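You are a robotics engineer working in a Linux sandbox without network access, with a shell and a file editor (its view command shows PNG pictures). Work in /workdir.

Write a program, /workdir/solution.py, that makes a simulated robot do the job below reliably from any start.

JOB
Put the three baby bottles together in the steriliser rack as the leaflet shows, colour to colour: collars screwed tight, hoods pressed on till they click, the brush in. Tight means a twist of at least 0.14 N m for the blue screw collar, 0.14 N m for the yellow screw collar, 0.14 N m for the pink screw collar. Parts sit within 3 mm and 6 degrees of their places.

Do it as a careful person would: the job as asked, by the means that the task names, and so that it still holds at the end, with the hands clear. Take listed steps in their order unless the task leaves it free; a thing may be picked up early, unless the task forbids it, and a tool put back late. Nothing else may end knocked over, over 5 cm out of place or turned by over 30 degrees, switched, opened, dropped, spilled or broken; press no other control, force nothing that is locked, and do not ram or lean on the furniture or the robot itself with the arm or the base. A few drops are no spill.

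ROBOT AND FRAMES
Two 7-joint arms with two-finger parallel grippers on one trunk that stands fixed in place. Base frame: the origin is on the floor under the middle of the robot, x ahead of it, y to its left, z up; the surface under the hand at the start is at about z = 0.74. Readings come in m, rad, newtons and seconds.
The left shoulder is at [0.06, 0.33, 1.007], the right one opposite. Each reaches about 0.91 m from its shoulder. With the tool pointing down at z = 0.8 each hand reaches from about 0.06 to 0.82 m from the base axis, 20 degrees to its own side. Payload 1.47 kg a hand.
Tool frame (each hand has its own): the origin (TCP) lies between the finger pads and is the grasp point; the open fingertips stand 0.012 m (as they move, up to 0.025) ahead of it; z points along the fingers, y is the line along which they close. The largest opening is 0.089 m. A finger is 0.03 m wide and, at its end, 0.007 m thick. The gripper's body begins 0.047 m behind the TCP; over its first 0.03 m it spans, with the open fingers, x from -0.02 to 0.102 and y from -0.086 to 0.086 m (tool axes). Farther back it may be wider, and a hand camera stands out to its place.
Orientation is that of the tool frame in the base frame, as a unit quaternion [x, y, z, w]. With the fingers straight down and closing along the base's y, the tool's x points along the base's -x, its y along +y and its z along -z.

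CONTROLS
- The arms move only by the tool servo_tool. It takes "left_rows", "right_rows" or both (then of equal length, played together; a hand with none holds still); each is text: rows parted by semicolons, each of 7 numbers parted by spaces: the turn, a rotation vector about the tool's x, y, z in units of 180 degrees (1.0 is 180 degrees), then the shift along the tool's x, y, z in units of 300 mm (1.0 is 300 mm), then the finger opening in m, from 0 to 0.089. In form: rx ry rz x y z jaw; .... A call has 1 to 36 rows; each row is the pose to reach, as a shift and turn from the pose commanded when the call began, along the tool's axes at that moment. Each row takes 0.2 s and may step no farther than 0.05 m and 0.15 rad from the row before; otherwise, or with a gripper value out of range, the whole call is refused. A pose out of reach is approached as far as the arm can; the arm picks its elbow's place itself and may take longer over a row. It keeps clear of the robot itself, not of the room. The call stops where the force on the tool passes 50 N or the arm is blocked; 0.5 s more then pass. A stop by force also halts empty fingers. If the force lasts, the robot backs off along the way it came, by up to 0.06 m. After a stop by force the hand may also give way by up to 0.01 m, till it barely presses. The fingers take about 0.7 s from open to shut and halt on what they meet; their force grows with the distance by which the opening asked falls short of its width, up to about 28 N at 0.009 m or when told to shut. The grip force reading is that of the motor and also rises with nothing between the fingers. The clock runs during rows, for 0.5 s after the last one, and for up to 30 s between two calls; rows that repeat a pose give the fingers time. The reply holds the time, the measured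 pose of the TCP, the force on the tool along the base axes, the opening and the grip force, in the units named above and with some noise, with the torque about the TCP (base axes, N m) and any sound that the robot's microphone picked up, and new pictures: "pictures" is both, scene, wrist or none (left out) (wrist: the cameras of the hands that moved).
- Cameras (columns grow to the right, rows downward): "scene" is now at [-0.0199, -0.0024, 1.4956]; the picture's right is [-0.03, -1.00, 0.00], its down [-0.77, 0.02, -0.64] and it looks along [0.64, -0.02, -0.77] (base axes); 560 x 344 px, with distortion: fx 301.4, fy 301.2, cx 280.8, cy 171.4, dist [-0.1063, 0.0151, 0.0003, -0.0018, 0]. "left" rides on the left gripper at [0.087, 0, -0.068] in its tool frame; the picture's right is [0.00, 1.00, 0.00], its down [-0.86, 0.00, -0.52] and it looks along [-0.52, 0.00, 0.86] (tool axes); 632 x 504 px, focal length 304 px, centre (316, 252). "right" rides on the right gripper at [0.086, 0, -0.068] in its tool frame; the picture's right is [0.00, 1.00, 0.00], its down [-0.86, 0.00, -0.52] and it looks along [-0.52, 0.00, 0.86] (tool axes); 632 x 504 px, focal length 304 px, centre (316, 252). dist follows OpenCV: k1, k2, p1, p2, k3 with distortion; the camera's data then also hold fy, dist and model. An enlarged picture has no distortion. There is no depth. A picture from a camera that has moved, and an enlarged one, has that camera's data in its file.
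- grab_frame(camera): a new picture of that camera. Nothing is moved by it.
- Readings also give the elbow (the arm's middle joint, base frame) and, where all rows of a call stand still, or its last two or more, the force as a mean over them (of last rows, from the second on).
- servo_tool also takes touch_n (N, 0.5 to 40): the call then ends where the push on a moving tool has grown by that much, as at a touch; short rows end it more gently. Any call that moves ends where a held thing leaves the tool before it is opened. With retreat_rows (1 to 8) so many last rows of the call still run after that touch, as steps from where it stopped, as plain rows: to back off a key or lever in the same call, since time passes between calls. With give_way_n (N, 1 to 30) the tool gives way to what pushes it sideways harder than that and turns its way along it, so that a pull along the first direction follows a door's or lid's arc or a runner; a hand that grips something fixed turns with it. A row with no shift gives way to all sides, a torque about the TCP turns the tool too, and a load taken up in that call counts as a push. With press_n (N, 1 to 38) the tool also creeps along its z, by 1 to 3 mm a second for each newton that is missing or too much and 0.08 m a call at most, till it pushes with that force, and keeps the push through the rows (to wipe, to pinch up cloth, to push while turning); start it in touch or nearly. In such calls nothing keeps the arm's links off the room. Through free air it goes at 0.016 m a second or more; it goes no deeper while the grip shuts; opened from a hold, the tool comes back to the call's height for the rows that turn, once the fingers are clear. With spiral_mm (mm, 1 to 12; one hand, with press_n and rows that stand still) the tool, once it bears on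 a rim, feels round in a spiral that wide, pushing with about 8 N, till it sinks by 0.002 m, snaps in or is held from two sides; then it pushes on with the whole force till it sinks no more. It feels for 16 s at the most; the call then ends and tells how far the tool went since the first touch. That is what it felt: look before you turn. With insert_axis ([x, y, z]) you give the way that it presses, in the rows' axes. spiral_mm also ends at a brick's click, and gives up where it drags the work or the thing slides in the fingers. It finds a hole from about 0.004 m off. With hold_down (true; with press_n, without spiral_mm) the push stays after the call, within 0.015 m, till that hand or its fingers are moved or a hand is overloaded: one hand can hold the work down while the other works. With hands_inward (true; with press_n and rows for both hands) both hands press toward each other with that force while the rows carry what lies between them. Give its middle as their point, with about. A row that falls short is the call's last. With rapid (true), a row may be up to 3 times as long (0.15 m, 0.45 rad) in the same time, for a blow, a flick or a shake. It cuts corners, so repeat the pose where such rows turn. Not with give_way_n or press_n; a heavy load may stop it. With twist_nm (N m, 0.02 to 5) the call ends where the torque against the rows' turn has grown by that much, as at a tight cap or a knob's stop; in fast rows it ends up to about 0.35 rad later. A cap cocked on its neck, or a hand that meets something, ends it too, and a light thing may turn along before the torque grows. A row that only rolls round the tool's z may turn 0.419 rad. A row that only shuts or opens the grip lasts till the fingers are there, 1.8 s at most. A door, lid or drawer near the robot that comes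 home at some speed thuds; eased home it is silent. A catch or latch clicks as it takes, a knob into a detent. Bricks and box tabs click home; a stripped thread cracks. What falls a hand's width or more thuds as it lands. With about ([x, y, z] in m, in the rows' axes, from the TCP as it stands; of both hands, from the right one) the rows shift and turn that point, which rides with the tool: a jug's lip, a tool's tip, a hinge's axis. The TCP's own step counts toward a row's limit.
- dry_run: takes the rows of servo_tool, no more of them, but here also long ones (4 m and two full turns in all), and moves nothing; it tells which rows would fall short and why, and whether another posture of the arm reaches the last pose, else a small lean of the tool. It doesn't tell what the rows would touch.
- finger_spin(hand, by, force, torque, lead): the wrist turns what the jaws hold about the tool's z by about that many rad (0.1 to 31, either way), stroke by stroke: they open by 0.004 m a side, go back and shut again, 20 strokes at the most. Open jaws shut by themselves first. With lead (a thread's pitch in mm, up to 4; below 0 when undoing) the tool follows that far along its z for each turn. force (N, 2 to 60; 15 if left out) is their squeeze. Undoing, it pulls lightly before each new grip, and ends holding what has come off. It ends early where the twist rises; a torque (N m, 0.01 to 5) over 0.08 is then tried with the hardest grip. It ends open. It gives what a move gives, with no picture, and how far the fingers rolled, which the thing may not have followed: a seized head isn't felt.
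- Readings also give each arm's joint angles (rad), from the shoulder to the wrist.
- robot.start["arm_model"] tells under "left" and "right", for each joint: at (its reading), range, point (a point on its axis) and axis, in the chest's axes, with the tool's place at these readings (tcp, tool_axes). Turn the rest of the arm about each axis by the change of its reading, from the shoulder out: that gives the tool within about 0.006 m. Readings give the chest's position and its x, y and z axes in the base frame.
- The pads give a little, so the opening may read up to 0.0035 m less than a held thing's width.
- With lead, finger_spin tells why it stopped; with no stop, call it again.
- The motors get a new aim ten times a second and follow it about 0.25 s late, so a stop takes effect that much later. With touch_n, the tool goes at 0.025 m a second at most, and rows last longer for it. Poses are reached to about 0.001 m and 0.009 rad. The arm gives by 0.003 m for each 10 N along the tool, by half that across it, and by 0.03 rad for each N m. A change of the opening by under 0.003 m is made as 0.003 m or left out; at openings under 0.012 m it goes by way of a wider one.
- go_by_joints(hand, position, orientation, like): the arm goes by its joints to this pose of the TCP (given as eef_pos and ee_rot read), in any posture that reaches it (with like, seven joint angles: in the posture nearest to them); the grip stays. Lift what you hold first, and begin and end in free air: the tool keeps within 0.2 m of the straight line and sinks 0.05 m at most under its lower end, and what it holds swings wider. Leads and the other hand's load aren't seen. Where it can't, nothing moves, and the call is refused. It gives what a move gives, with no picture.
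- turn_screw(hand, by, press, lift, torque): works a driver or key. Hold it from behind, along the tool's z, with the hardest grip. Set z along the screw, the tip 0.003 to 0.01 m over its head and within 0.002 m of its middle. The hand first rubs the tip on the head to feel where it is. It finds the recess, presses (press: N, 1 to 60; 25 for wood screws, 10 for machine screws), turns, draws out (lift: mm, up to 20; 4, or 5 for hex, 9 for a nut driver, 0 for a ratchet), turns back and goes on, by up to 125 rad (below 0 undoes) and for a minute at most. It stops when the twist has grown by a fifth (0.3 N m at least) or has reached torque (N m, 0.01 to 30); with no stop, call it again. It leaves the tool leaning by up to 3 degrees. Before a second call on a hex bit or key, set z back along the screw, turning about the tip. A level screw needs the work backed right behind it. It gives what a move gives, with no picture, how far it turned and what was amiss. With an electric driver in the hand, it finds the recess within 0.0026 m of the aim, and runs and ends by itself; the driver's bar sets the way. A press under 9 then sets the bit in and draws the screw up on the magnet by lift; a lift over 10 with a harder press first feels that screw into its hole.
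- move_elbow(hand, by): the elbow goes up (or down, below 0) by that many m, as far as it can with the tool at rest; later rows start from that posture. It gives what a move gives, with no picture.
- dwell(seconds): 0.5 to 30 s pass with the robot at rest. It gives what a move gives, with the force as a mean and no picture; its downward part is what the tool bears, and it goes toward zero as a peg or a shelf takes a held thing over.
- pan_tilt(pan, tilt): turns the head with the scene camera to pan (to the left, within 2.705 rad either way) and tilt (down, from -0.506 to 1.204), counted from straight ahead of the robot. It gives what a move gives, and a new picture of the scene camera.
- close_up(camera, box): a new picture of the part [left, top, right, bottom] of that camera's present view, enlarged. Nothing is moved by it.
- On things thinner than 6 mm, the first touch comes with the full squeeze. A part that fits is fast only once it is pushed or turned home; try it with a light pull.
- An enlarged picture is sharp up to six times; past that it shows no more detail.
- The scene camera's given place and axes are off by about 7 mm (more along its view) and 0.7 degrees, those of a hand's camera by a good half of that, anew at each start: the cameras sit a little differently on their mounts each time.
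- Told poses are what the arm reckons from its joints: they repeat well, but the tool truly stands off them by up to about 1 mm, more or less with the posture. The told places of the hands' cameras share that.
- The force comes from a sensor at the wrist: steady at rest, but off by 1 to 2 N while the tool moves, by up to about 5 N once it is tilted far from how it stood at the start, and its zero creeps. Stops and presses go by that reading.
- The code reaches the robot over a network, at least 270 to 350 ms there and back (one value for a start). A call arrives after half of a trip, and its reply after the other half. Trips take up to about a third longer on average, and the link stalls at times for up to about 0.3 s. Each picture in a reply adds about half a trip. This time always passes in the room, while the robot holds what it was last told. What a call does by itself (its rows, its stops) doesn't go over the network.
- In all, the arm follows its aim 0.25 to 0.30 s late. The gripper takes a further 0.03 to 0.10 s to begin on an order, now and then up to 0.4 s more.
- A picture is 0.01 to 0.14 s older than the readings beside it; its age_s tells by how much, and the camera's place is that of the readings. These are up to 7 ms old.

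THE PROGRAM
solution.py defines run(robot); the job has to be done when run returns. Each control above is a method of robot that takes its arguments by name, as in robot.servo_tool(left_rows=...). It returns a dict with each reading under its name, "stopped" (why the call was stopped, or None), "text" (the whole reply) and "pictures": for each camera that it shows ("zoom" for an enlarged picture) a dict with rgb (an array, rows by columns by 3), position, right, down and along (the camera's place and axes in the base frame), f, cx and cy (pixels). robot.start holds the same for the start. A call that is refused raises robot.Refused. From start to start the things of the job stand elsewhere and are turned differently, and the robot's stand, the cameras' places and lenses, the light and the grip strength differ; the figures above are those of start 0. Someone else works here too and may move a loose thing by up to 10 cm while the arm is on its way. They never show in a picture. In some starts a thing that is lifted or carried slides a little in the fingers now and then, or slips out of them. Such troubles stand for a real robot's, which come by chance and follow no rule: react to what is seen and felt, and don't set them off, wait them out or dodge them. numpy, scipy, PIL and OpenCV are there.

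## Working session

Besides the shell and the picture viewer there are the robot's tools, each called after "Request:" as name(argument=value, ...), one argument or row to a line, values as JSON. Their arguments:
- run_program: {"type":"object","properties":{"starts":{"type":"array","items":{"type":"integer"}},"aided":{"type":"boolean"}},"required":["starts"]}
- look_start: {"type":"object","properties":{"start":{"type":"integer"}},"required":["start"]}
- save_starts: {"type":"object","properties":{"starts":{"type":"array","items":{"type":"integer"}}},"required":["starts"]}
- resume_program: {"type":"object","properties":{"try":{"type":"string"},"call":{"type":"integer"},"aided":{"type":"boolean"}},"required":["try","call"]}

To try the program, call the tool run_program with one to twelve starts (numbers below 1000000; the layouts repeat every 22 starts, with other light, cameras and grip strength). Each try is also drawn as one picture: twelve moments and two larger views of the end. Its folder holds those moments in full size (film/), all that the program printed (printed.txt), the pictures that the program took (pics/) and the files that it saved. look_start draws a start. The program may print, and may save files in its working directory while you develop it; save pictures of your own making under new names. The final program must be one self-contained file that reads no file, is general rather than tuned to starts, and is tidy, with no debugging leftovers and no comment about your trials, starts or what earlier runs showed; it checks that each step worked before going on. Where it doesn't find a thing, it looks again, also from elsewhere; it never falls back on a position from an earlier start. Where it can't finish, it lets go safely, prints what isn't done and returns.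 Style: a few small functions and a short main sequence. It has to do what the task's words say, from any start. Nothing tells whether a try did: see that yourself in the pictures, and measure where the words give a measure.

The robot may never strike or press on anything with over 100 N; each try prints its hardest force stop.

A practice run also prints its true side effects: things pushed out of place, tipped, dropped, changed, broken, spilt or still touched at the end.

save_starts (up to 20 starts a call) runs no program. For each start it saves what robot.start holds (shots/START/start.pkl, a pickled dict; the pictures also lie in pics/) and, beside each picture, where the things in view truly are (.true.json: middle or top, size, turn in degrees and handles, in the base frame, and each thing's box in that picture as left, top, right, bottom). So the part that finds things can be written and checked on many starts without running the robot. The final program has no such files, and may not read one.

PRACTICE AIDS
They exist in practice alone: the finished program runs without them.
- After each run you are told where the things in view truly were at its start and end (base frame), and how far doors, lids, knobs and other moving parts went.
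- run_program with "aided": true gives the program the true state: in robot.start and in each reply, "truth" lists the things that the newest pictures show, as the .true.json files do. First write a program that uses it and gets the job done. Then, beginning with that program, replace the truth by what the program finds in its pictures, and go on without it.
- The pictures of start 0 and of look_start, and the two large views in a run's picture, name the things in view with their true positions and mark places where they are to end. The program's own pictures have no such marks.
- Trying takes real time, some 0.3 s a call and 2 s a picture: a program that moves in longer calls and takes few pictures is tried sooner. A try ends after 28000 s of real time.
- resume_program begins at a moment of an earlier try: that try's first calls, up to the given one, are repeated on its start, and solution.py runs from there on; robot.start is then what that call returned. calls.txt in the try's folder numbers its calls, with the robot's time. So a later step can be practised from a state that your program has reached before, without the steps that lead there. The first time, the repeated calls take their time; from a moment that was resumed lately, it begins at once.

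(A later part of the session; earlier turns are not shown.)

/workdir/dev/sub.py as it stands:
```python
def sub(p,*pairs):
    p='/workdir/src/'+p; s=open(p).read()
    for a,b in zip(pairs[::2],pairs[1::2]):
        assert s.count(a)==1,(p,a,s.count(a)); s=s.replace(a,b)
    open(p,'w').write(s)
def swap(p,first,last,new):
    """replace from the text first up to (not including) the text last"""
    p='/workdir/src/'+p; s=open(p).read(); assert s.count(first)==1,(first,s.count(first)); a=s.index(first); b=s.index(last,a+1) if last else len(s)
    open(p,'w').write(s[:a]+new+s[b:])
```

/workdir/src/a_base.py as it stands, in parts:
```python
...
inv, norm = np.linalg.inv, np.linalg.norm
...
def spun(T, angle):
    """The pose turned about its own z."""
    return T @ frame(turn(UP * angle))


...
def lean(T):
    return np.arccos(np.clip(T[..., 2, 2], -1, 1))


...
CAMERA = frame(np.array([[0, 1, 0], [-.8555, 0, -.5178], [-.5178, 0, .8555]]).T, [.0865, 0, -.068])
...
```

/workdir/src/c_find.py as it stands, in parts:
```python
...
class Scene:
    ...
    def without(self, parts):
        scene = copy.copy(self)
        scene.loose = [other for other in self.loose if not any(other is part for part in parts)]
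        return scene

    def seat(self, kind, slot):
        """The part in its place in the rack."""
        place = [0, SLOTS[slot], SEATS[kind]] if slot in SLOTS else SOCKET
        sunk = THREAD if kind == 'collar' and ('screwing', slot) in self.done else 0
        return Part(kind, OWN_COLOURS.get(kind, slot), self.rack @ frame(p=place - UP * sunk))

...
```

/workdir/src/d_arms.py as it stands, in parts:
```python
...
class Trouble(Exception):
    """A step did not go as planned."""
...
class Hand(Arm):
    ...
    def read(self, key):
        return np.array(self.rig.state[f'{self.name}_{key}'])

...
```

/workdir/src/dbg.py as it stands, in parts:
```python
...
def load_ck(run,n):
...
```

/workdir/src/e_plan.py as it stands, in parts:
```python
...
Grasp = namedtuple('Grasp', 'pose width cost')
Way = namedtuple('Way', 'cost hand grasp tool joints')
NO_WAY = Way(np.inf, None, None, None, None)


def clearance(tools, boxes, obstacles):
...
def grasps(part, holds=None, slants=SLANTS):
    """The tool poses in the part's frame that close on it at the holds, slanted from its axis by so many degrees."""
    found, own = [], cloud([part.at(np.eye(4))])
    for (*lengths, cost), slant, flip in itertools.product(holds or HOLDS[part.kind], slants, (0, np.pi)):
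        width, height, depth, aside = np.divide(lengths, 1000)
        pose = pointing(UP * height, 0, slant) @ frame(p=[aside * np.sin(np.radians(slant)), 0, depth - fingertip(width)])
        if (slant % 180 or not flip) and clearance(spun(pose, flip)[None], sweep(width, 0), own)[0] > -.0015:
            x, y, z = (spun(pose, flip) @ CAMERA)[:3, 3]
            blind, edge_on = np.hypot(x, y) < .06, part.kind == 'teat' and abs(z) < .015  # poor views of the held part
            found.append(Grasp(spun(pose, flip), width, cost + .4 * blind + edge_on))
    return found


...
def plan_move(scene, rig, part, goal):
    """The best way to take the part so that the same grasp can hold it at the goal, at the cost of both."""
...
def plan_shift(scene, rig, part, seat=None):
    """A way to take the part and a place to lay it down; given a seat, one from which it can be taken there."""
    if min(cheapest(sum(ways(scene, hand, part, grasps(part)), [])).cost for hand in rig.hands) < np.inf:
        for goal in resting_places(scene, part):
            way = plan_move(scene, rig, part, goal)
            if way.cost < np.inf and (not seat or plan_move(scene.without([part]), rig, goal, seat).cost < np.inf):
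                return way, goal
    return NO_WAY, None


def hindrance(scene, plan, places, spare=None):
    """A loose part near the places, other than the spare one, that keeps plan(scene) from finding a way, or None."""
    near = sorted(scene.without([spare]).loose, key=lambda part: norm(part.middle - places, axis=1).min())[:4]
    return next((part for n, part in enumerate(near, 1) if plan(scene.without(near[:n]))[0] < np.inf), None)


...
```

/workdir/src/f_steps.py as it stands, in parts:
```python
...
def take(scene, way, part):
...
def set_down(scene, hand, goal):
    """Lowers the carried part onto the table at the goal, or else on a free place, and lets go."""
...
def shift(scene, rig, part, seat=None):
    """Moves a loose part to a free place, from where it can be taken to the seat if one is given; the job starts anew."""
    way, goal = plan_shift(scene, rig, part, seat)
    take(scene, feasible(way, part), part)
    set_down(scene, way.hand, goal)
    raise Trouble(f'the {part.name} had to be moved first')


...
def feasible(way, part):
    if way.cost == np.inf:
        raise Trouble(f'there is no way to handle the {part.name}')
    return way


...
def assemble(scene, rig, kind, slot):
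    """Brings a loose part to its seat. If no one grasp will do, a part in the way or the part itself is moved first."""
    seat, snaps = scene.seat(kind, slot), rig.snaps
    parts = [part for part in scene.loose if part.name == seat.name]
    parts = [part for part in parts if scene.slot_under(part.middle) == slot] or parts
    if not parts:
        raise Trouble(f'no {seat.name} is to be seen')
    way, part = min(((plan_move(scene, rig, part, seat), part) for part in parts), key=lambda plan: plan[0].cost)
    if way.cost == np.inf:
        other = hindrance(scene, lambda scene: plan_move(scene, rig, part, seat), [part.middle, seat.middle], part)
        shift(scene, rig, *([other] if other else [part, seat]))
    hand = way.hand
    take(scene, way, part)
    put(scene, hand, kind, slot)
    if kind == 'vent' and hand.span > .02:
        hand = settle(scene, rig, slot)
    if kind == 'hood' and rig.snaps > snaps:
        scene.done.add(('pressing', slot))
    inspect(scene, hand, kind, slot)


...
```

```bash
cd /workdir; python3 - <<'E'
exec(open('/workdir/dev/sub.py').read())
sub('e_plan.py',"""            blind, edge_on = np.hypot(x, y) < .06, part.kind == 'teat' and abs(z) < .015  # poor views of the held part
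            found.append(Grasp(spun(pose, flip), width, cost + .4 * blind + edge_on))
""","""            end_on, edge_on = np.hypot(x, y) < .06, abs(z) < .015  # poor views for measuring the held part
            poor = LAST_RESORT * (end_on or edge_on) if part.kind == 'teat' else .4 * end_on
            found.append(Grasp(spun(pose, flip), width, cost + poor))
""",
"NO_WAY = Way(np.inf, None, None, None, None)\n","NO_WAY = Way(np.inf, None, None, None, None)\nLAST_RESORT = 20  # the cost from which a detour is preferred\n",
"plan_move(scene.without([part]), rig, goal, seat).cost < np.inf):","plan_move(scene.without([part]), rig, goal, seat).cost < LAST_RESORT):",
"if plan(scene.without(near[:n]))[0] < np.inf), None)","if plan(scene.without(near[:n]))[0] < LAST_RESORT), None)",
"that keeps plan(scene) from finding a way, or None.","that keeps plan(scene) from finding a good way, or None.")
sub('f_steps.py','''    """Moves a loose part to a free place, from where it can be taken to the seat if one is given; the job starts anew."""
    way, goal = plan_shift(scene, rig, part, seat)
    take(scene, feasible(way, part), part)
    set_down(scene, way.hand, goal)
    raise Trouble(f'the {part.name} had to be moved first')
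''','''    """Moves a loose part, if it can, to a free place from where it can be taken to the seat; the job then starts anew."""
    way, goal = plan_shift(scene, rig, part, seat)
    if goal:
        take(scene, way, part)
        set_down(scene, way.hand, goal)
        raise Trouble(f'the {part.name} had to be moved first')
''',
"""    if way.cost == np.inf:
        other = hindrance(""","""    if way.cost >= LAST_RESORT:
        other = hindrance(""",
"""        shift(scene, rig, *([other] if other else [part, seat]))
    hand = way.hand
""","""        if other:
            shift(scene, rig, other)
        shift(scene, rig, part, seat)
    hand = feasible(way, part).hand
""")
E
src/py <<'E'
for run,n,slot in [('047_start58',165,'blue'),('047_start57',178,'blue'),('046_start34',141,'blue'),('046_start36',140,'blue')]:
    sc,rig=load_ck(run,n); seat=sc.seat('teat',slot); t0=time.time()
    for part in [p for p in sc.loose if p.kind=='teat']:
        w=plan_move(sc,rig,part,seat); print(run,part.middle,w.cost,end=' ')
        if w.cost>=LAST_RESORT:
            o=hindrance(sc,lambda s:plan_move(s,rig,part,seat),[part.middle,seat.middle],part); print('hindrance',o and (o.name,o.middle),end=' ')
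            w,g=plan_shift(sc,rig,part,seat); print(w.cost,g and (g.middle,np.degrees(lean(g.pose))),g and 180-np.degrees(lean(w.grasp.pose)),end=' ')
        print(f'{time.time()-t0:.0f}s')
E
```

```text
047_start58 [0.7931 0.4881 0.7661] 6.070567039881343 1s
047_start57 [0.7906 0.3763 0.7679] 3.2685047764259805 1s
046_start34 [0.599  0.3946 0.7534] 4.481829850019574 1s
046_start34 [0.7841 0.0409 0.7728] 4.701617505615359 2s
046_start36 [0.7937 0.4883 0.7685] 5.871556166294232 1s
```

```bash
cd /workdir; python3 - <<'E'
exec(open('/workdir/dev/sub.py').read())
sub('e_plan.py',"""            x, y, z = (spun(pose, flip) @ CAMERA)[:3, 3]
            end_on, edge_on = np.hypot(x, y) < .06, abs(z) < .015  # poor views for measuring the held part
            poor = LAST_RESORT * (end_on or edge_on) if part.kind == 'teat' else .4 * end_on
            found.append(Grasp(spun(pose, flip), width, cost + poor))
""","""            end_on = norm((spun(pose, flip) @ CAMERA)[:2, 3]) < .06
            vague = part.kind == 'teat' and (end_on or 45 < slant < 97)  # too poorly seen for its narrow fit
            found.append(Grasp(spun(pose, flip), width, cost + .4 * end_on + LAST_RESORT * vague))
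""")
E
src/py <<'E'
for run,n,slot in [('047_start58',165,'blue'),('047_start57',178,'blue'),('046_start34',141,'blue'),('046_start36',140,'blue')]:
    sc,rig=load_ck(run,n); seat=sc.seat('teat',slot); t0=time.time()
    for part in [p for p in sc.loose if p.kind=='teat']:
        w=plan_move(sc,rig,part,seat); print(run,part.middle,w.cost,end=' ')
        if w.cost>=LAST_RESORT:
            o=hindrance(sc,lambda s:plan_move(s,rig,part,seat),[part.middle,seat.middle],part); print('hindrance',o and (o.name,o.middle),end=' ')
            w,g=plan_shift(sc,rig,part,seat); print(w.cost,g and (g.middle,np.degrees(lean(g.pose))),g and 180-np.degrees(lean(w.grasp.pose)),end=' ')
        print(f'{time.time()-t0:.0f}s')
E
```

```text
047_start58 [0.7931 0.4881 0.7661] 42.730805666921455 hindrance None 43.70374360670487 (array([0.638, 0.472, 0.773]), np.float64(0.0)) 45.0 9s
047_start57 [0.7906 0.3763 0.7679] 6.090038751880478 1s
046_start34 [0.599  0.3946 0.7534] 4.481829850019574 1s
046_start34 [0.7841 0.0409 0.7728] 4.701617505615359 2s
046_start36 [0.7937 0.4883 0.7685] 42.42700157032857 hindrance None 43.45151805613397 (array([0.638, 0.472, 0.773]), np.float64(0.0)) 45.0 8s
```

```bash
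cd /workdir; python3 - <<'E'
import glob,re
for f in sorted(glob.glob('/workdir/runs/04[567]*/trace.txt')):
    for job in re.split(r'\n    == ',open(f).read())[1:]:
        m=re.search(r'way (\w)\w+ cost=(\S+) w=(\S+) slant=(\d+) tilt=(\d+)',job)
        if m and float(m[2])>3.4: print(f.split('/')[-2],job.split('\n')[0][:22],m.groups(),re.findall(r'TROUBLE (.*)',job))
E
src/py <<'E'
sc,rig=load_ck('046_start34',141); seat=sc.seat('teat','blue')
for part in [p for p in sc.loose if p.kind=='teat']:
    w=plan_move(sc,rig,part,seat); print(w.cost,w.grasp.width,180-np.degrees(lean(w.grasp.pose)),(w.grasp.pose@CAMERA)[:3,3],np.degrees(lean(part.pose)))
E
```

```text
045_start12 teat blue #138 t=446.5 ('l', '3.5', '0.030', '100', '100') []
045_start23 teat blue #139 t=434.1 ('l', '3.7', '0.030', '100', '100') []
045_start30 vent blue #98 t=302.8  ('l', '3.9', '0.040', '93', '93') []
045_start32 bottle pink #36 t=126. ('r', '3.9', '0.055', '105', '22') ['the pink bottle had to be moved first']
046_start34 teat blue #177 t=574.1 ('l', '3.6', '0.030', '101', '101') []
046_start44 vent blue #138 t=536.7 ('l', '4.2', '0.040', '91', '91') ['the part does not sit in its place']
047_start45 teat pink #207 t=637.2 ('l', '3.5', '0.030', '99', '99') []
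047_start56 teat blue #186 t=587.3 ('l', '3.6', '0.030', '101', '101') []
047_start66 vent blue #117 t=362.9 ('l', '4.1', '0.040', '92', '92') []
4.481829850019574 0.03 96.99999999999999 [-0.0778 -0.     -0.0717] 109.50534915896526
4.701617505615359 0.011 45.0 [-0.1233 -0.      0.038 ] 17.55094530800511
```

```bash
cd /workdir; ls; wc -l src/*.py; cat src/build
```

```text
dev
fits
leaf.png
m0.png
m1.png
pics
runs
shots
sm
solution.py
src
start0
t2
t3
tr
v.png
v2.png
  224 src/a_base.py
  226 src/b_see.py
  242 src/c_find.py
  201 src/d_arms.py
   79 src/dbg.py
  220 src/e_plan.py
  399 src/f_steps.py
   90 src/spy.py
 1681 total
#!/bin/bash
# build            -> clean solution.py ;  build dev [python lines] -> with the dev harness
cd /workdir; python3 - "$@" <<'P'
import glob,sys
s='\n\n\n'.join(open(f).read().strip('\n') for f in sorted(glob.glob('src/[a-z]_*.py')))+'\n'
if len(sys.argv)>1: s+='\n'+'\n'.join(sys.argv[2:])+'\n'+open('src/spy.py').read()
compile(s,'solution.py','exec'); open('solution.py','w').write(s); print(s.count('\n'),'lines')
P
```

```bash
cd /workdir; cat src/a_base.py src/b_see.py
```

```text
"""Puts three baby bottles together in the steriliser rack, in the order of the leaflet.

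The hand cameras find every part by fitting its outline. Each part is taken with a grasp that clears its
neighbours and lets it be set down upright, is measured again in the fingers, and is twisted gently into place.
Lengths are in metres and angles in radians unless noted; a pose is a 4 x 4 matrix in the base frame.
"""
import contextlib
import copy
import itertools
from collections import namedtuple

import cv2
import numpy as np
from scipy.optimize import least_squares
from scipy.spatial import KDTree
from scipy.spatial.transform import Rotation

# ---------------------------------------------------------------- geometry

X, Y, UP = np.eye(3)
inv, norm = np.linalg.inv, np.linalg.norm


def frame(R=np.eye(3), p=(0, 0, 0)):
    T = np.eye(4)
    T[:3, :3], T[:3, 3] = R, p
    return T


def turn(rotvec):
    return Rotation.from_rotvec(rotvec).as_matrix()


def rotvec(T):
    return Rotation.from_matrix(T[..., :3, :3]).as_rotvec()


def carry(T, points):
    return np.asarray(points) @ T[:3, :3].T + T[:3, 3]


def moved(T, shift):
    return frame(T[:3, :3], T[:3, 3] + shift)


def spun(T, angle):
    """The pose turned about its own z."""
    return T @ frame(turn(UP * angle))


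def stance(p, tilt=0., heading=0.):
    """A pose at p whose z leans from the vertical by tilt, toward heading."""
    return frame(turn(UP * heading) @ turn(Y * tilt), p)


def pointing(p, yaw=0., pitch=0.):
    """A tool pose at p that points down with the camera ahead, pitched forward and then yawed by so many degrees."""
    return stance(p, np.radians(-pitch), np.radians(yaw)) @ frame(np.diag([1, -1, -1]))


def backed(T, distance):
    return moved(T, -T[:3, 2] * distance)


def lean(T):
    return np.arccos(np.clip(T[..., 2, 2], -1, 1))


def balls(points, radius):
    return np.c_[points, np.full(len(points), radius)]


def corners(boxes):
    return np.array([corner for box in boxes for corner in itertools.product(*box.T)])


def wireframe(boxes, step=.006):
    """Points along the edges of boxes, each given as its low and its high corner."""
    lines = [np.linspace(a, b, int(norm(b - a) / step) + 2)
             for box in boxes for a, b in itertools.combinations(corners([box]), 2) if (a != b).sum() == 1]
    return np.vstack(lines)


# ---------------------------------------------------------------- the things

class Shape:
    """A solid of revolution about z, from its outline as (height, radius) in mm.

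    A third entry marks the stretch that starts there as clear or white, and so not to be seen by its colour.
    A translucent solid has tints: the places in the outline from which on its colour is deeper.
    """

    def __init__(self, *outline, tints=()):
        self.layers = [self] + [Shape((outline[i][0], 0), *outline[i:]) for i in tints]
        profile, looks = [], []
        for a, b in zip(outline, outline[1:]):
            n = int(np.hypot(b[0] - a[0], b[1] - a[1]) / 7) + 1
            profile += list(np.linspace(a[:2], b[:2], n, endpoint=False))
            looks += [(a[2:] == (), a[2:] == ('white',))] * n
        profile = np.array(profile + [outline[-1][:2]]) / 1000
        angles = np.arange(40) * np.pi / 20
        self.coloured, self.white = np.transpose(looks)
        self.height, self.radius = profile.max(0)
        self.mesh = self.revolve(profile, angles)
        self.faces = self.revolve((profile[1:] + profile[:-1]) / 2, angles + np.pi / 40)
        self.normals = self.revolve(np.diff(profile, axis=0)[:, ::-1] * [-1, 1], angles + np.pi / 40)
        self.points = self.mesh[:, ::2].reshape(-1, 3)
        self.prisms = np.array([[[*[-max(r, s)] * 4, low], [*[max(r, s)] * 4, high]]
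                                for (low, r), (high, s) in zip(profile, profile[1:]) if high > low])

    @staticmethod
    def revolve(profile, angles):
        z, r = profile[:, :1], profile[:, 1:]
        return np.stack([r * np.cos(angles), r * np.sin(angles), z + 0 * angles], -1)


SHAPES = {
    'brush': Shape((0, 0), (0, 14), (16, 14), (25, 8, 'white'), (76, 8, 'white'), (76, 11, 'white'), (112, 11, 'white'), (112, 0)),
    'bottle': Shape((0, 0, 'clear'), (0, 26, 'clear'), (5, 27.6), (30.7, 27.6, 'clear'), (66.7, 27.6),
                    (86.2, 27.6, 'clear'), (96, 20, 'clear'), (112, 20, 'clear'), (112, 17)),
    'vent': Shape((0, 0), (0, 2.5), (3, 4), (46, 4), (55, 17), (58.5, 17), (58.5, 20.3), (62.3, 20.3), (62.3, 8.8),
                  (73.5, 8.8), (75, 7.3), (75, 0)),
    'teat': Shape((0, 0), (0, 19), (1.5, 20), (4, 19), (4, 14.8), (14.4, 14.8), (19.4, 14.2), (24.9, 10.7), (29.5, 5.7),
                  (39.5, 5.7), (42, 3), (42, 0)),
    'collar': Shape((0, 21.6), (0, 26.3), (22, 26.7), (23, 25.7), (23, 21.5), (29, 21.5), (29, 16.3), (21, 16.3),
                    (21, 21.6), (0, 21.6)),
    'hood': Shape((0, 0), (0, 24.7), (25, 25.1), (39.7, 18.4), (43, 9), (43, 0), tints=(2, 3)),
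    'ring': Shape((0, 28.3), (0, 32), (28, 32), (28, 28.3), (0, 28.3)),
    'socket': Shape((0, 18), (18, 18), (18, 15)),
    'peg': Shape((0, 9), (45, 9), (45, 0)),
}
SHAPES['ring'].prisms[:, 1, -1] += .01  # a seated bottle's lower band cannot be told from the ring, so it counts as hidden
# The ways each kind comes to rest: its tilt in degrees, and where its colour shows most (off the axis, height).
RESTS = {'brush': [(0, 0, .01), (88, 0, .01)],
         'bottle': [(0, .012, .018), (180, .012, .076), (90, 0, .025), (90, 0, .045), (90, 0, .07)],
         'vent': [(0, 0, .058), (74, 0, .055), (140, 0, .058)],
         'teat': [(0, 0, .013), (25, 0, .013), (111, 0, .013)],
         'collar': [(0, 0, .014), (180, 0, .014), (25, 0, .014), (90, 0, .014), (155, 0, .014)],
         'hood': [(0, 0, .019), (180, 0, .019), (25, 0, .019), (90, 0, .019)]}
# Lowest and highest hue in degrees, and least saturation.
HUES = {'pink': (-38, 2, .25), 'orange': (25, 39.5, .36), 'yellow': (39.5, 60, .38), 'green': (115, 168, .1),
        'teal': (166, 194, .27), 'blue': (198, 230, .32)}
TABLE, BOARD_TOP, RACK_TOP = .74, .752, .76
BOARD, PLATE = np.array([.16, .4]), np.array([.0625, .135])  # half sizes
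PEGS, WALL = [[-.105, y, 0] for y in (.201, .273, .345)], .6  # from the board's middle
SOCKET = np.array([.06, -.0475, 0])  # from the rack's middle ring, like the slots
SLOTS = {'pink': -.095, 'yellow': 0., 'blue': .095}
PLACES = [*SLOTS, 'socket']
OWN_COLOURS = {'brush': 'teal', 'vent': 'teal', 'teat': 'orange'}
# The leaflet's steps, and the height of each part's foot over the rack's plate once a step is done.
JOBS = [('brush', 'socket')] + list(itertools.product(['bottle', 'vent', 'teat', 'collar', 'screwing', 'hood', 'pressing'],
                                                      ['yellow', 'pink', 'blue']))
SEATS = {'brush': 0, 'bottle': 0, 'vent': .0535, 'teat': .116, 'collar': .1055, 'hood': .1235}
SOFT = ('teat', 'hood')
FASTENINGS = {'collar': 'screwing', 'hood': 'pressing'}
THREAD, PITCH = .006, .003


class Part(namedtuple('Part', 'kind colour pose')):
    """A thing with the pose of its foot."""

    @property
    def shape(self):
        return SHAPES[self.kind]

    @property
    def middle(self):
        return carry(self.pose, UP * self.shape.height / 2)

    @property
    def points(self):
        return carry(self.pose, self.shape.points)

    @property
    def top(self):
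        return self.points[:, 2].max()

    @property
    def name(self):
        return self.kind if self.kind in OWN_COLOURS else f'{self.colour} {self.kind}'

    @property
    def flat(self):
        return np.sin(lean(self.pose)) < .01

    def at(self, pose):
        return self._replace(pose=pose)

    def end_on(self, eye):
        """Whether the part is one whose colours do not show from the eye, because that lies near its axis."""
        x, y, z = carry(inv(self.pose), eye)
        return not self.shape.coloured.all() and np.hypot(x, y) < .34 * (z - self.shape.height / 2)

# ---------------------------------------------------------------- the gripper

CAMERA = frame(np.array([[0, 1, 0], [-.8555, 0, -.5178], [-.5178, 0, .8555]]).T, [.0865, 0, -.068])
LENS = frame(turn([-.0025, -.0008, .0012]), [.00012, .00005, -.00085])
FINGER_EDGES = np.array([[10, 0, 10.53, -10, 0, 10.53], [-14.22, -.12, 5, -14.22, -.12, -18], [16, 6.72, 7, 16, 6.72, 0],
                         [9, 12.89, -3, 9, 12.89, -18], [14, 6, 11.41, 14, 2.5, 11.41]]) / 1000
WIDE = .089


def fingertip(width):
    """How far the fingertips stand ahead of the TCP at this opening."""
    return np.sqrt(.055 ** 2 - (width / 2 - .009) ** 2) - .03


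def gripper_boxes(width, slack=0., inset=.008):
    """The gripper as boxes in the tool frame, the camera last.

    slack adds what the fingers sweep as they close, and inset is the room left for the links that lean inward.
    """
    tip, inner, outer = fingertip(width), width / 2, width / 2 + slack
    knuckle = .049 + .037 * (2 * outer / WIDE) ** .8
    finger = np.array([[-.016, inner, tip - .042, .016, outer + .007, tip],
                       [-.009, inner, tip - .042, .009, outer + .013, tip - .008],
                       [-.017, max(0, inner - inset), -.05, .017, outer + .019, tip - .038],
                       [-.009, inner, -.085, .009, knuckle, tip - .05]])
    body = [[-.024, -.052, -.08, .024, .052, -.047], [-.037, -.052, -.19, .037, .052, -.08],
            [-.056, -.018, -.12, 0, .018, -.08], [.03, -.008, -.125, .075, .008, -.088],
            [.069, -.015, -.103, .109, .015, -.061]]
    return np.vstack([finger, finger[:, [0, 4, 2, 3, 1, 5]] * [1, -1, 1, 1, -1, 1], body]).reshape(-1, 2, 3)


# ---------------------------------------------------------------- seeing

def sample(image, pixels):
    u = (pixels - .5).astype(np.float32)
    return cv2.remap(image, u[..., 0], u[..., 1], cv2.INTER_LINEAR, borderMode=cv2.BORDER_CONSTANT)


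def peak(gain, offsets):
    """Where the gain peaks along each line, to a fraction of a pixel."""
    near = np.abs(offsets - offsets[gain.argmax(1), None]) < 1.6
    weight = np.maximum(gain - gain.max(1, keepdims=True) / 2, 0) * near + 1e-9
    return (weight * offsets).sum(1) / weight.sum(1)


def white_balance(rgb):
    """Gains that turn the commonest light colour, the table's, to grey."""
    pixels = rgb[::4, ::4].reshape(-1, 3) + 1.
    pixels = pixels[(pixels.min(1) > 70) & (pixels.max(1) < 250)]
    tints, tint = np.log(pixels[:, ::2] / pixels[:, 1:2]), np.array([.03, -.06])
    for radius in (.25, .12, .06, .04):
        near = np.abs(tints - tint).max(1) < radius
        tint = np.median(tints[near], 0) if near.any() else tint
    return np.exp(-np.array([tint[0], 0, tint[1]], np.float32))


def find_mount(picture, width):
    """The camera's true place on the gripper, from the outline of the open fingers in its picture."""
    def pixel(points, error):
        q = (points - CAMERA[:3, 3] - error[:3]) @ CAMERA[:3, :3] @ turn(error[3:])
        return q[..., :2] / q[..., 2:] * picture['f'] + [picture['cx'], picture['cy']]

    points = np.linspace(FINGER_EDGES[:, :3], FINGER_EDGES[:, 3:], 12).reshape(-1, 3) + Y * width / 2
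    along = points + np.tile(FINGER_EDGES[:, 3:] - FINGER_EDGES[:, :3], (12, 1)) * .01
    inside = 0 * points + [.003, width / 2 + .005, -.006]
    points, along, inside = (np.vstack([a, a * [1, -1, 1]]) for a in (points, along, inside))
    error, grey = np.zeros(6), picture['rgb'].max(2).astype(np.float32)
    u = pixel(points, error)
    n = (pixel(along, error) - u)[:, ::-1] * [1, -1]
    n *= (np.sign(((u - pixel(inside, error)) * n).sum(1)) / norm(n, axis=1))[:, None]
    shifts = np.array(list(itertools.product(np.linspace(-.011, .011, 23), repeat=3)))
    dark, u = cv2.GaussianBlur(np.clip(grey, 35, 75), (0, 0), 2), pixel(points - shifts[:, None], error)
    error[:3] = shifts[(sample(dark, u + 3 * n) - sample(dark, u - 3 * n)).mean(1).argmax()]
    for reach in (6, 4, 4):
        u, offsets = pixel(points, error), np.arange(-reach, reach + .01, .25)
        lines = sample(grey, u[:, None] + n[:, None] * offsets[:, None])
        rise = np.maximum(lines[:, 6:] - lines[:, :-6], 0) * (lines[:, :-6] < 70)
        edge, found = u + n * peak(rise, offsets[3:-3])[:, None], rise.max(1) > 15
        error = least_squares(lambda e: np.r_[((pixel(points, e) - edge) * n).sum(1) * found / .4, e / .004],
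                              error, loss='soft_l1', x_scale=.001).x
    return frame(CAMERA[:3, :3] @ turn(error[3:]), CAMERA[:3, 3] + error[:3]) @ LENS


OCTAGON = np.array([X, Y, (X + Y) / 2 ** .5, (X - Y) / 2 ** .5, UP]).T


def hidden(eye, points, boxes):
    """Which of the lines from the eye to the points pass through one of the boxes."""
    cuts = (boxes - eye) / (points - eye + 1e-12)[:, None, None]
    enter, leave = cuts.min(2).max(2), cuts.max(2).min(2)
    return ((enter < leave) & (leave > 0) & (enter < .98)).any(1)


class View:
    """A picture of a hand camera with its colour masks. Its things and screens (pose, boxes) hide what lies behind."""

    def __init__(self, picture, tcp, width, mount, gains):
        axes = np.array([picture['right'], picture['down'], picture['along']]).T
        self.tool = frame(Rotation.from_matrix(axes @ CAMERA[:3, :3].T).as_matrix(), tcp)
        self.axes, self.eye = (self.tool @ mount)[:3, :3], (self.tool @ mount)[:3, 3]
        self.focal, self.centre = picture['f'], np.array([picture['cx'], picture['cy']])
        self.size = np.array(picture['rgb'].shape[1::-1])
        self.things, self.screens = [], [(self.tool, gripper_boxes(width, inset=0)[:-2])]
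        self.rgb = cv2.GaussianBlur(picture['rgb'].astype(np.float32), (0, 0), .7) * gains / 255
        hue, saturation, value = cv2.split(cv2.cvtColor(self.rgb, cv2.COLOR_RGB2HSV))
        hue, saturation = (hue + 60) % 360 - 60, saturation * (saturation * value > .05)
        self.masks = {colour: ((hue > low) & (hue <= high) & (saturation > least)) * np.uint8(255)
                      for colour, (low, high, least) in HUES.items()}
        self.open = np.full(hue.shape, 255, np.uint8)
        for box in self.screens[0][1]:
            hull = cv2.convexHull(self.pixel(carry(self.tool, corners([box]))).astype(np.int32))
            cv2.fillConvexPoly(self.open, hull, 0)

    def pixel(self, points):
        q = (points - self.eye) @ self.axes
        return q[..., :2] / np.maximum(q[..., 2:], .008) * self.focal + self.centre

    def among(self, things, point):
        """The same view, in which the things near the point hide what lies behind them."""
        view = copy.copy(self)
        view.things = [thing for thing in things if norm((thing.middle - point)[:2]) < .25]
        return view

    def shows(self, points, part=None):
        """Which of the points, those of the part, lie in the picture and before every screen and every other thing."""
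        u = self.pixel(points)
        shown = ((u > 5) & (u < self.size - 5)).all(1)
        for pose, boxes in self.screens:
            shown &= ~hidden(carry(inv(pose), self.eye), carry(inv(pose), points), boxes)
        for thing in self.things if part else []:
            inside = thing.shape.radius <= part.shape.radius and part.middle[2] < thing.top < part.top + .01
            if not inside or norm((thing.middle - part.middle)[:2]) > .02:
                shown &= ~hidden(*(carry(inv(thing.pose), p) @ OCTAGON for p in (self.eye, points)), thing.shape.prisms)
        return shown


def outline(part, shape, view):
    """The outline of a layer of the part's coloured surface in a view: points, outward normals and lengths in pixels."""
    mesh = carry(part.pose, shape.mesh)
    u = view.pixel(mesh)
    low, high = (np.clip(c, 0, view.size).astype(int) for c in (u.min((0, 1)) - 4, u.max((0, 1)) + 5))
    facing = ((carry(inv(part.pose), view.eye) - shape.faces) * shape.normals).sum(-1) > 0
    front = facing & shape.coloured[:, None]
    if (high - low).min() < 6 or not front.any() or part.end_on(view.eye):
        return np.zeros((0, 3)), np.zeros((0, 2)), np.zeros(0)
    drawn, a = np.zeros((high - low)[::-1], np.uint8), ((u - low - .5) * 16).astype(np.int32)
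    b = np.roll(a, -1, 1)
    for faces, shade in (front, 255), (facing & shape.white[:, None], 128):
        for quad in np.stack([a[:-1], b[:-1], b[1:], a[1:]], 2)[faces]:
            cv2.fillConvexPoly(drawn, quad, shade, cv2.LINE_8, 4)
    rims, flanks = np.diff(front, axis=0, prepend=False, append=False), front != np.roll(front, 1, 1)
    starts, ends = np.vstack([mesh[rims], mesh[:-1][flanks]]), np.vstack([np.roll(mesh, -1, 1)[rims], mesh[1:][flanks]])
    points, n = (starts + ends) / 2, (view.pixel(ends) - view.pixel(starts))[:, ::-1] * [1, -1]
    length = norm(n, axis=1) + 1e-9
    n /= length[:, None]
    side = sample(drawn, view.pixel(points)[:, None] - low + n[:, None] * [[-1.8], [1.8]]) @ [1., -1.]
    keep = (np.abs(side) > 180) & (length > .3) & view.shows(points, part)
    return points[keep], n[keep] * np.sign(side[keep, None]), length[keep]


Edges = namedtuple('Edges', 'view points normals length miss found scale')


def edges(parts, views, reach):
    """For each part and view, how far outside the outline the colour's edge lies (miss), searched within reach."""
    for part, view in itertools.product(parts, views):
        points, n, length = map(np.concatenate, zip(*(outline(part, layer, view) for layer in part.shape.layers)))
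        if len(points):
            scale = view.focal / ((points.mean(0) - view.eye) @ view.axes[:, 2])
            span = np.clip(reach * scale, 3, 40)
            offsets = np.arange(-span - 2, span + 2.01, .5)
            lines = view.pixel(points)[:, None] + n[:, None] * offsets[:, None]
            mask, rgb, offsets = sample(view.masks[part.colour], lines) / 255, sample(view.rgb, lines), offsets[4:-4]
            if len(part.shape.layers) > 1:
                tint = rgb @ np.cos(np.radians(np.mean(HUES[part.colour][:2]) - np.array([0, 120, 240])))
                gain = np.maximum(tint[:, 3:-5] - tint[:, 5:-3], 0) * (tint[:, :-8] > 0)
            else:
                gain = norm(rgb[:, 5:-3] - rgb[:, 3:-5], axis=2) * np.maximum(mask[:, :-8] - mask[:, 8:], 0)
            gain /= 1 + (offsets / span) ** 2
            yield Edges(view, points, n, length / scale, (peak(gain, offsets) + .28) / scale, gain.max(1) > .012, scale)


# How far a fit may be expected to shift along and turn about x, y and z, and the reaches of its rounds.
FREE, RESTING = (.01, .01, .01, .3, .3, .3), (.01, .01, .002, .2, .2, .2)
STANDING, SEATED = (.005, .005, .0001, .0002, .0002, .05), (.002, .002, .002, .005, .005, .02)
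HELD, SLIPPED = (.001, .0002, .001, .003, .008, .003), (.004, .0003, .004, .005, .12, .005)
STACKED = (.004, .004, .001, .0002, .0002, .03)
COARSE, FINE = (.012, .008, .005), (.005, .003, .002, .0015)
# The agreements from which a part counts as found anew and as seen where it was expected, and below which as gone.
SURE, LIKELY, GONE = .4, .3, .33


def fit(parts, views, doubt, reaches=FINE, about=None):
    """The motion that takes the parts' outlines onto the edges of their colours; doubt counts in the frame about."""
    about = frame(p=np.mean([part.middle for part in parts], 0)) if about is None else about
    prior, total, motion, axes = np.diag(1 / np.square(doubt)), np.zeros(6), np.eye(4), about[:3, :3].T
    if len(parts) == 1:  # a round part's spin about its own axis does not show, so it is left as it is
        prior[3:, 3:] += np.outer(*[axes @ parts[0].pose[:3, 2]] * 2) * 1e9
    for reach in reaches:
        pivot, rows = carry(motion, about[:3, 3]), [np.zeros((0, 9))]
        for e in edges([part.at(motion @ part.pose) for part in parts], views, reach):
            steps = np.stack([a + 0 * e.points for a in axes] + [np.cross(a, e.points - pivot) for a in axes])
            slopes = ((e.view.pixel(e.points + steps * 1e-4) - e.view.pixel(e.points)) * e.normals).sum(-1) / 1e-4
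            noise = np.full(len(e.miss), max(.0003, .5 / e.scale))
            rows.append(np.c_[slopes.T / e.scale, e.miss, e.length * e.found / .004, noise])
        rows, step = np.vstack(rows), np.zeros(6)
        slopes, (miss, weight, noise) = rows[:, :6], rows[:, 6:].T
        for share in (1, .5, .25):
            w = weight / noise ** 2 / (1 + ((miss - slopes @ step) / np.maximum(noise, reach * share)) ** 2) ** 2
            step = np.linalg.solve(slopes.T * w @ slopes + prior, slopes.T * w @ miss - prior @ total)
        total += step
        motion = frame(turn(step[3:] @ axes), pivot + step[:3] @ axes) @ moved(motion, -pivot)
    return motion


def fitted(part, views, *how):
    return part.at(fit([part], views, *how) @ part.pose)


def agreement(parts, views, default=0.):
    """The share of the outlines in sight that lies on edges of their colours; default if next to nothing is in sight."""
    hit, seen = .02 * default, .02
    for e in edges(parts, views, .002):
        seen += e.length.sum()
        hit += (e.length * e.found / (1 + (e.miss / max(1 / e.scale, .0007)) ** 4)).sum()
    return hit / seen


def track(parts, views, doubt, about=None):
    """The agreement and the motion of the better of a narrow and a wide fit."""
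    motions = [fit(parts, views, doubt, reaches, about) for reaches in (FINE, COARSE + FINE)]
    scores = [agreement([part.at(motion @ part.pose) for part in parts], views) for motion in motions]
    return max(scores), motions[np.argmax(scores)]


def votes(views, colour, points):
    """For each point of a grid, the share of the views open to it that show the colour there."""
    hits = seen = np.zeros(points.shape[:-1], np.float32)
    for view in views:
        u = view.pixel(points)
        hits, seen = hits + sample(view.masks[colour] & view.open, u) / 255, seen + sample(view.open, u) / 255
    return hits / (seen + .5)


def level_grid(z):
    x, y = np.meshgrid(np.arange(.2, 1.05, .004), np.arange(-.7, .8, .004), indexing='ij')
    return np.stack([x, y, z + 0 * x], -1).astype(np.float32)


def spots(views, colour):
    """Places near the table where most views show the colour, the clearest first."""
    share = np.max([votes(views, colour, level_grid(z)) for z in np.arange(TABLE + .008, TABLE + .06, .008)], 0)
    share = cv2.GaussianBlur((share ** 3).astype(np.float32), (0, 0), 4.5)
    tops = (share > .02) & (share == cv2.dilate(share, np.ones((7, 7), np.uint8)))
    return level_grid(0)[tops][np.argsort(-share[tops])]
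```

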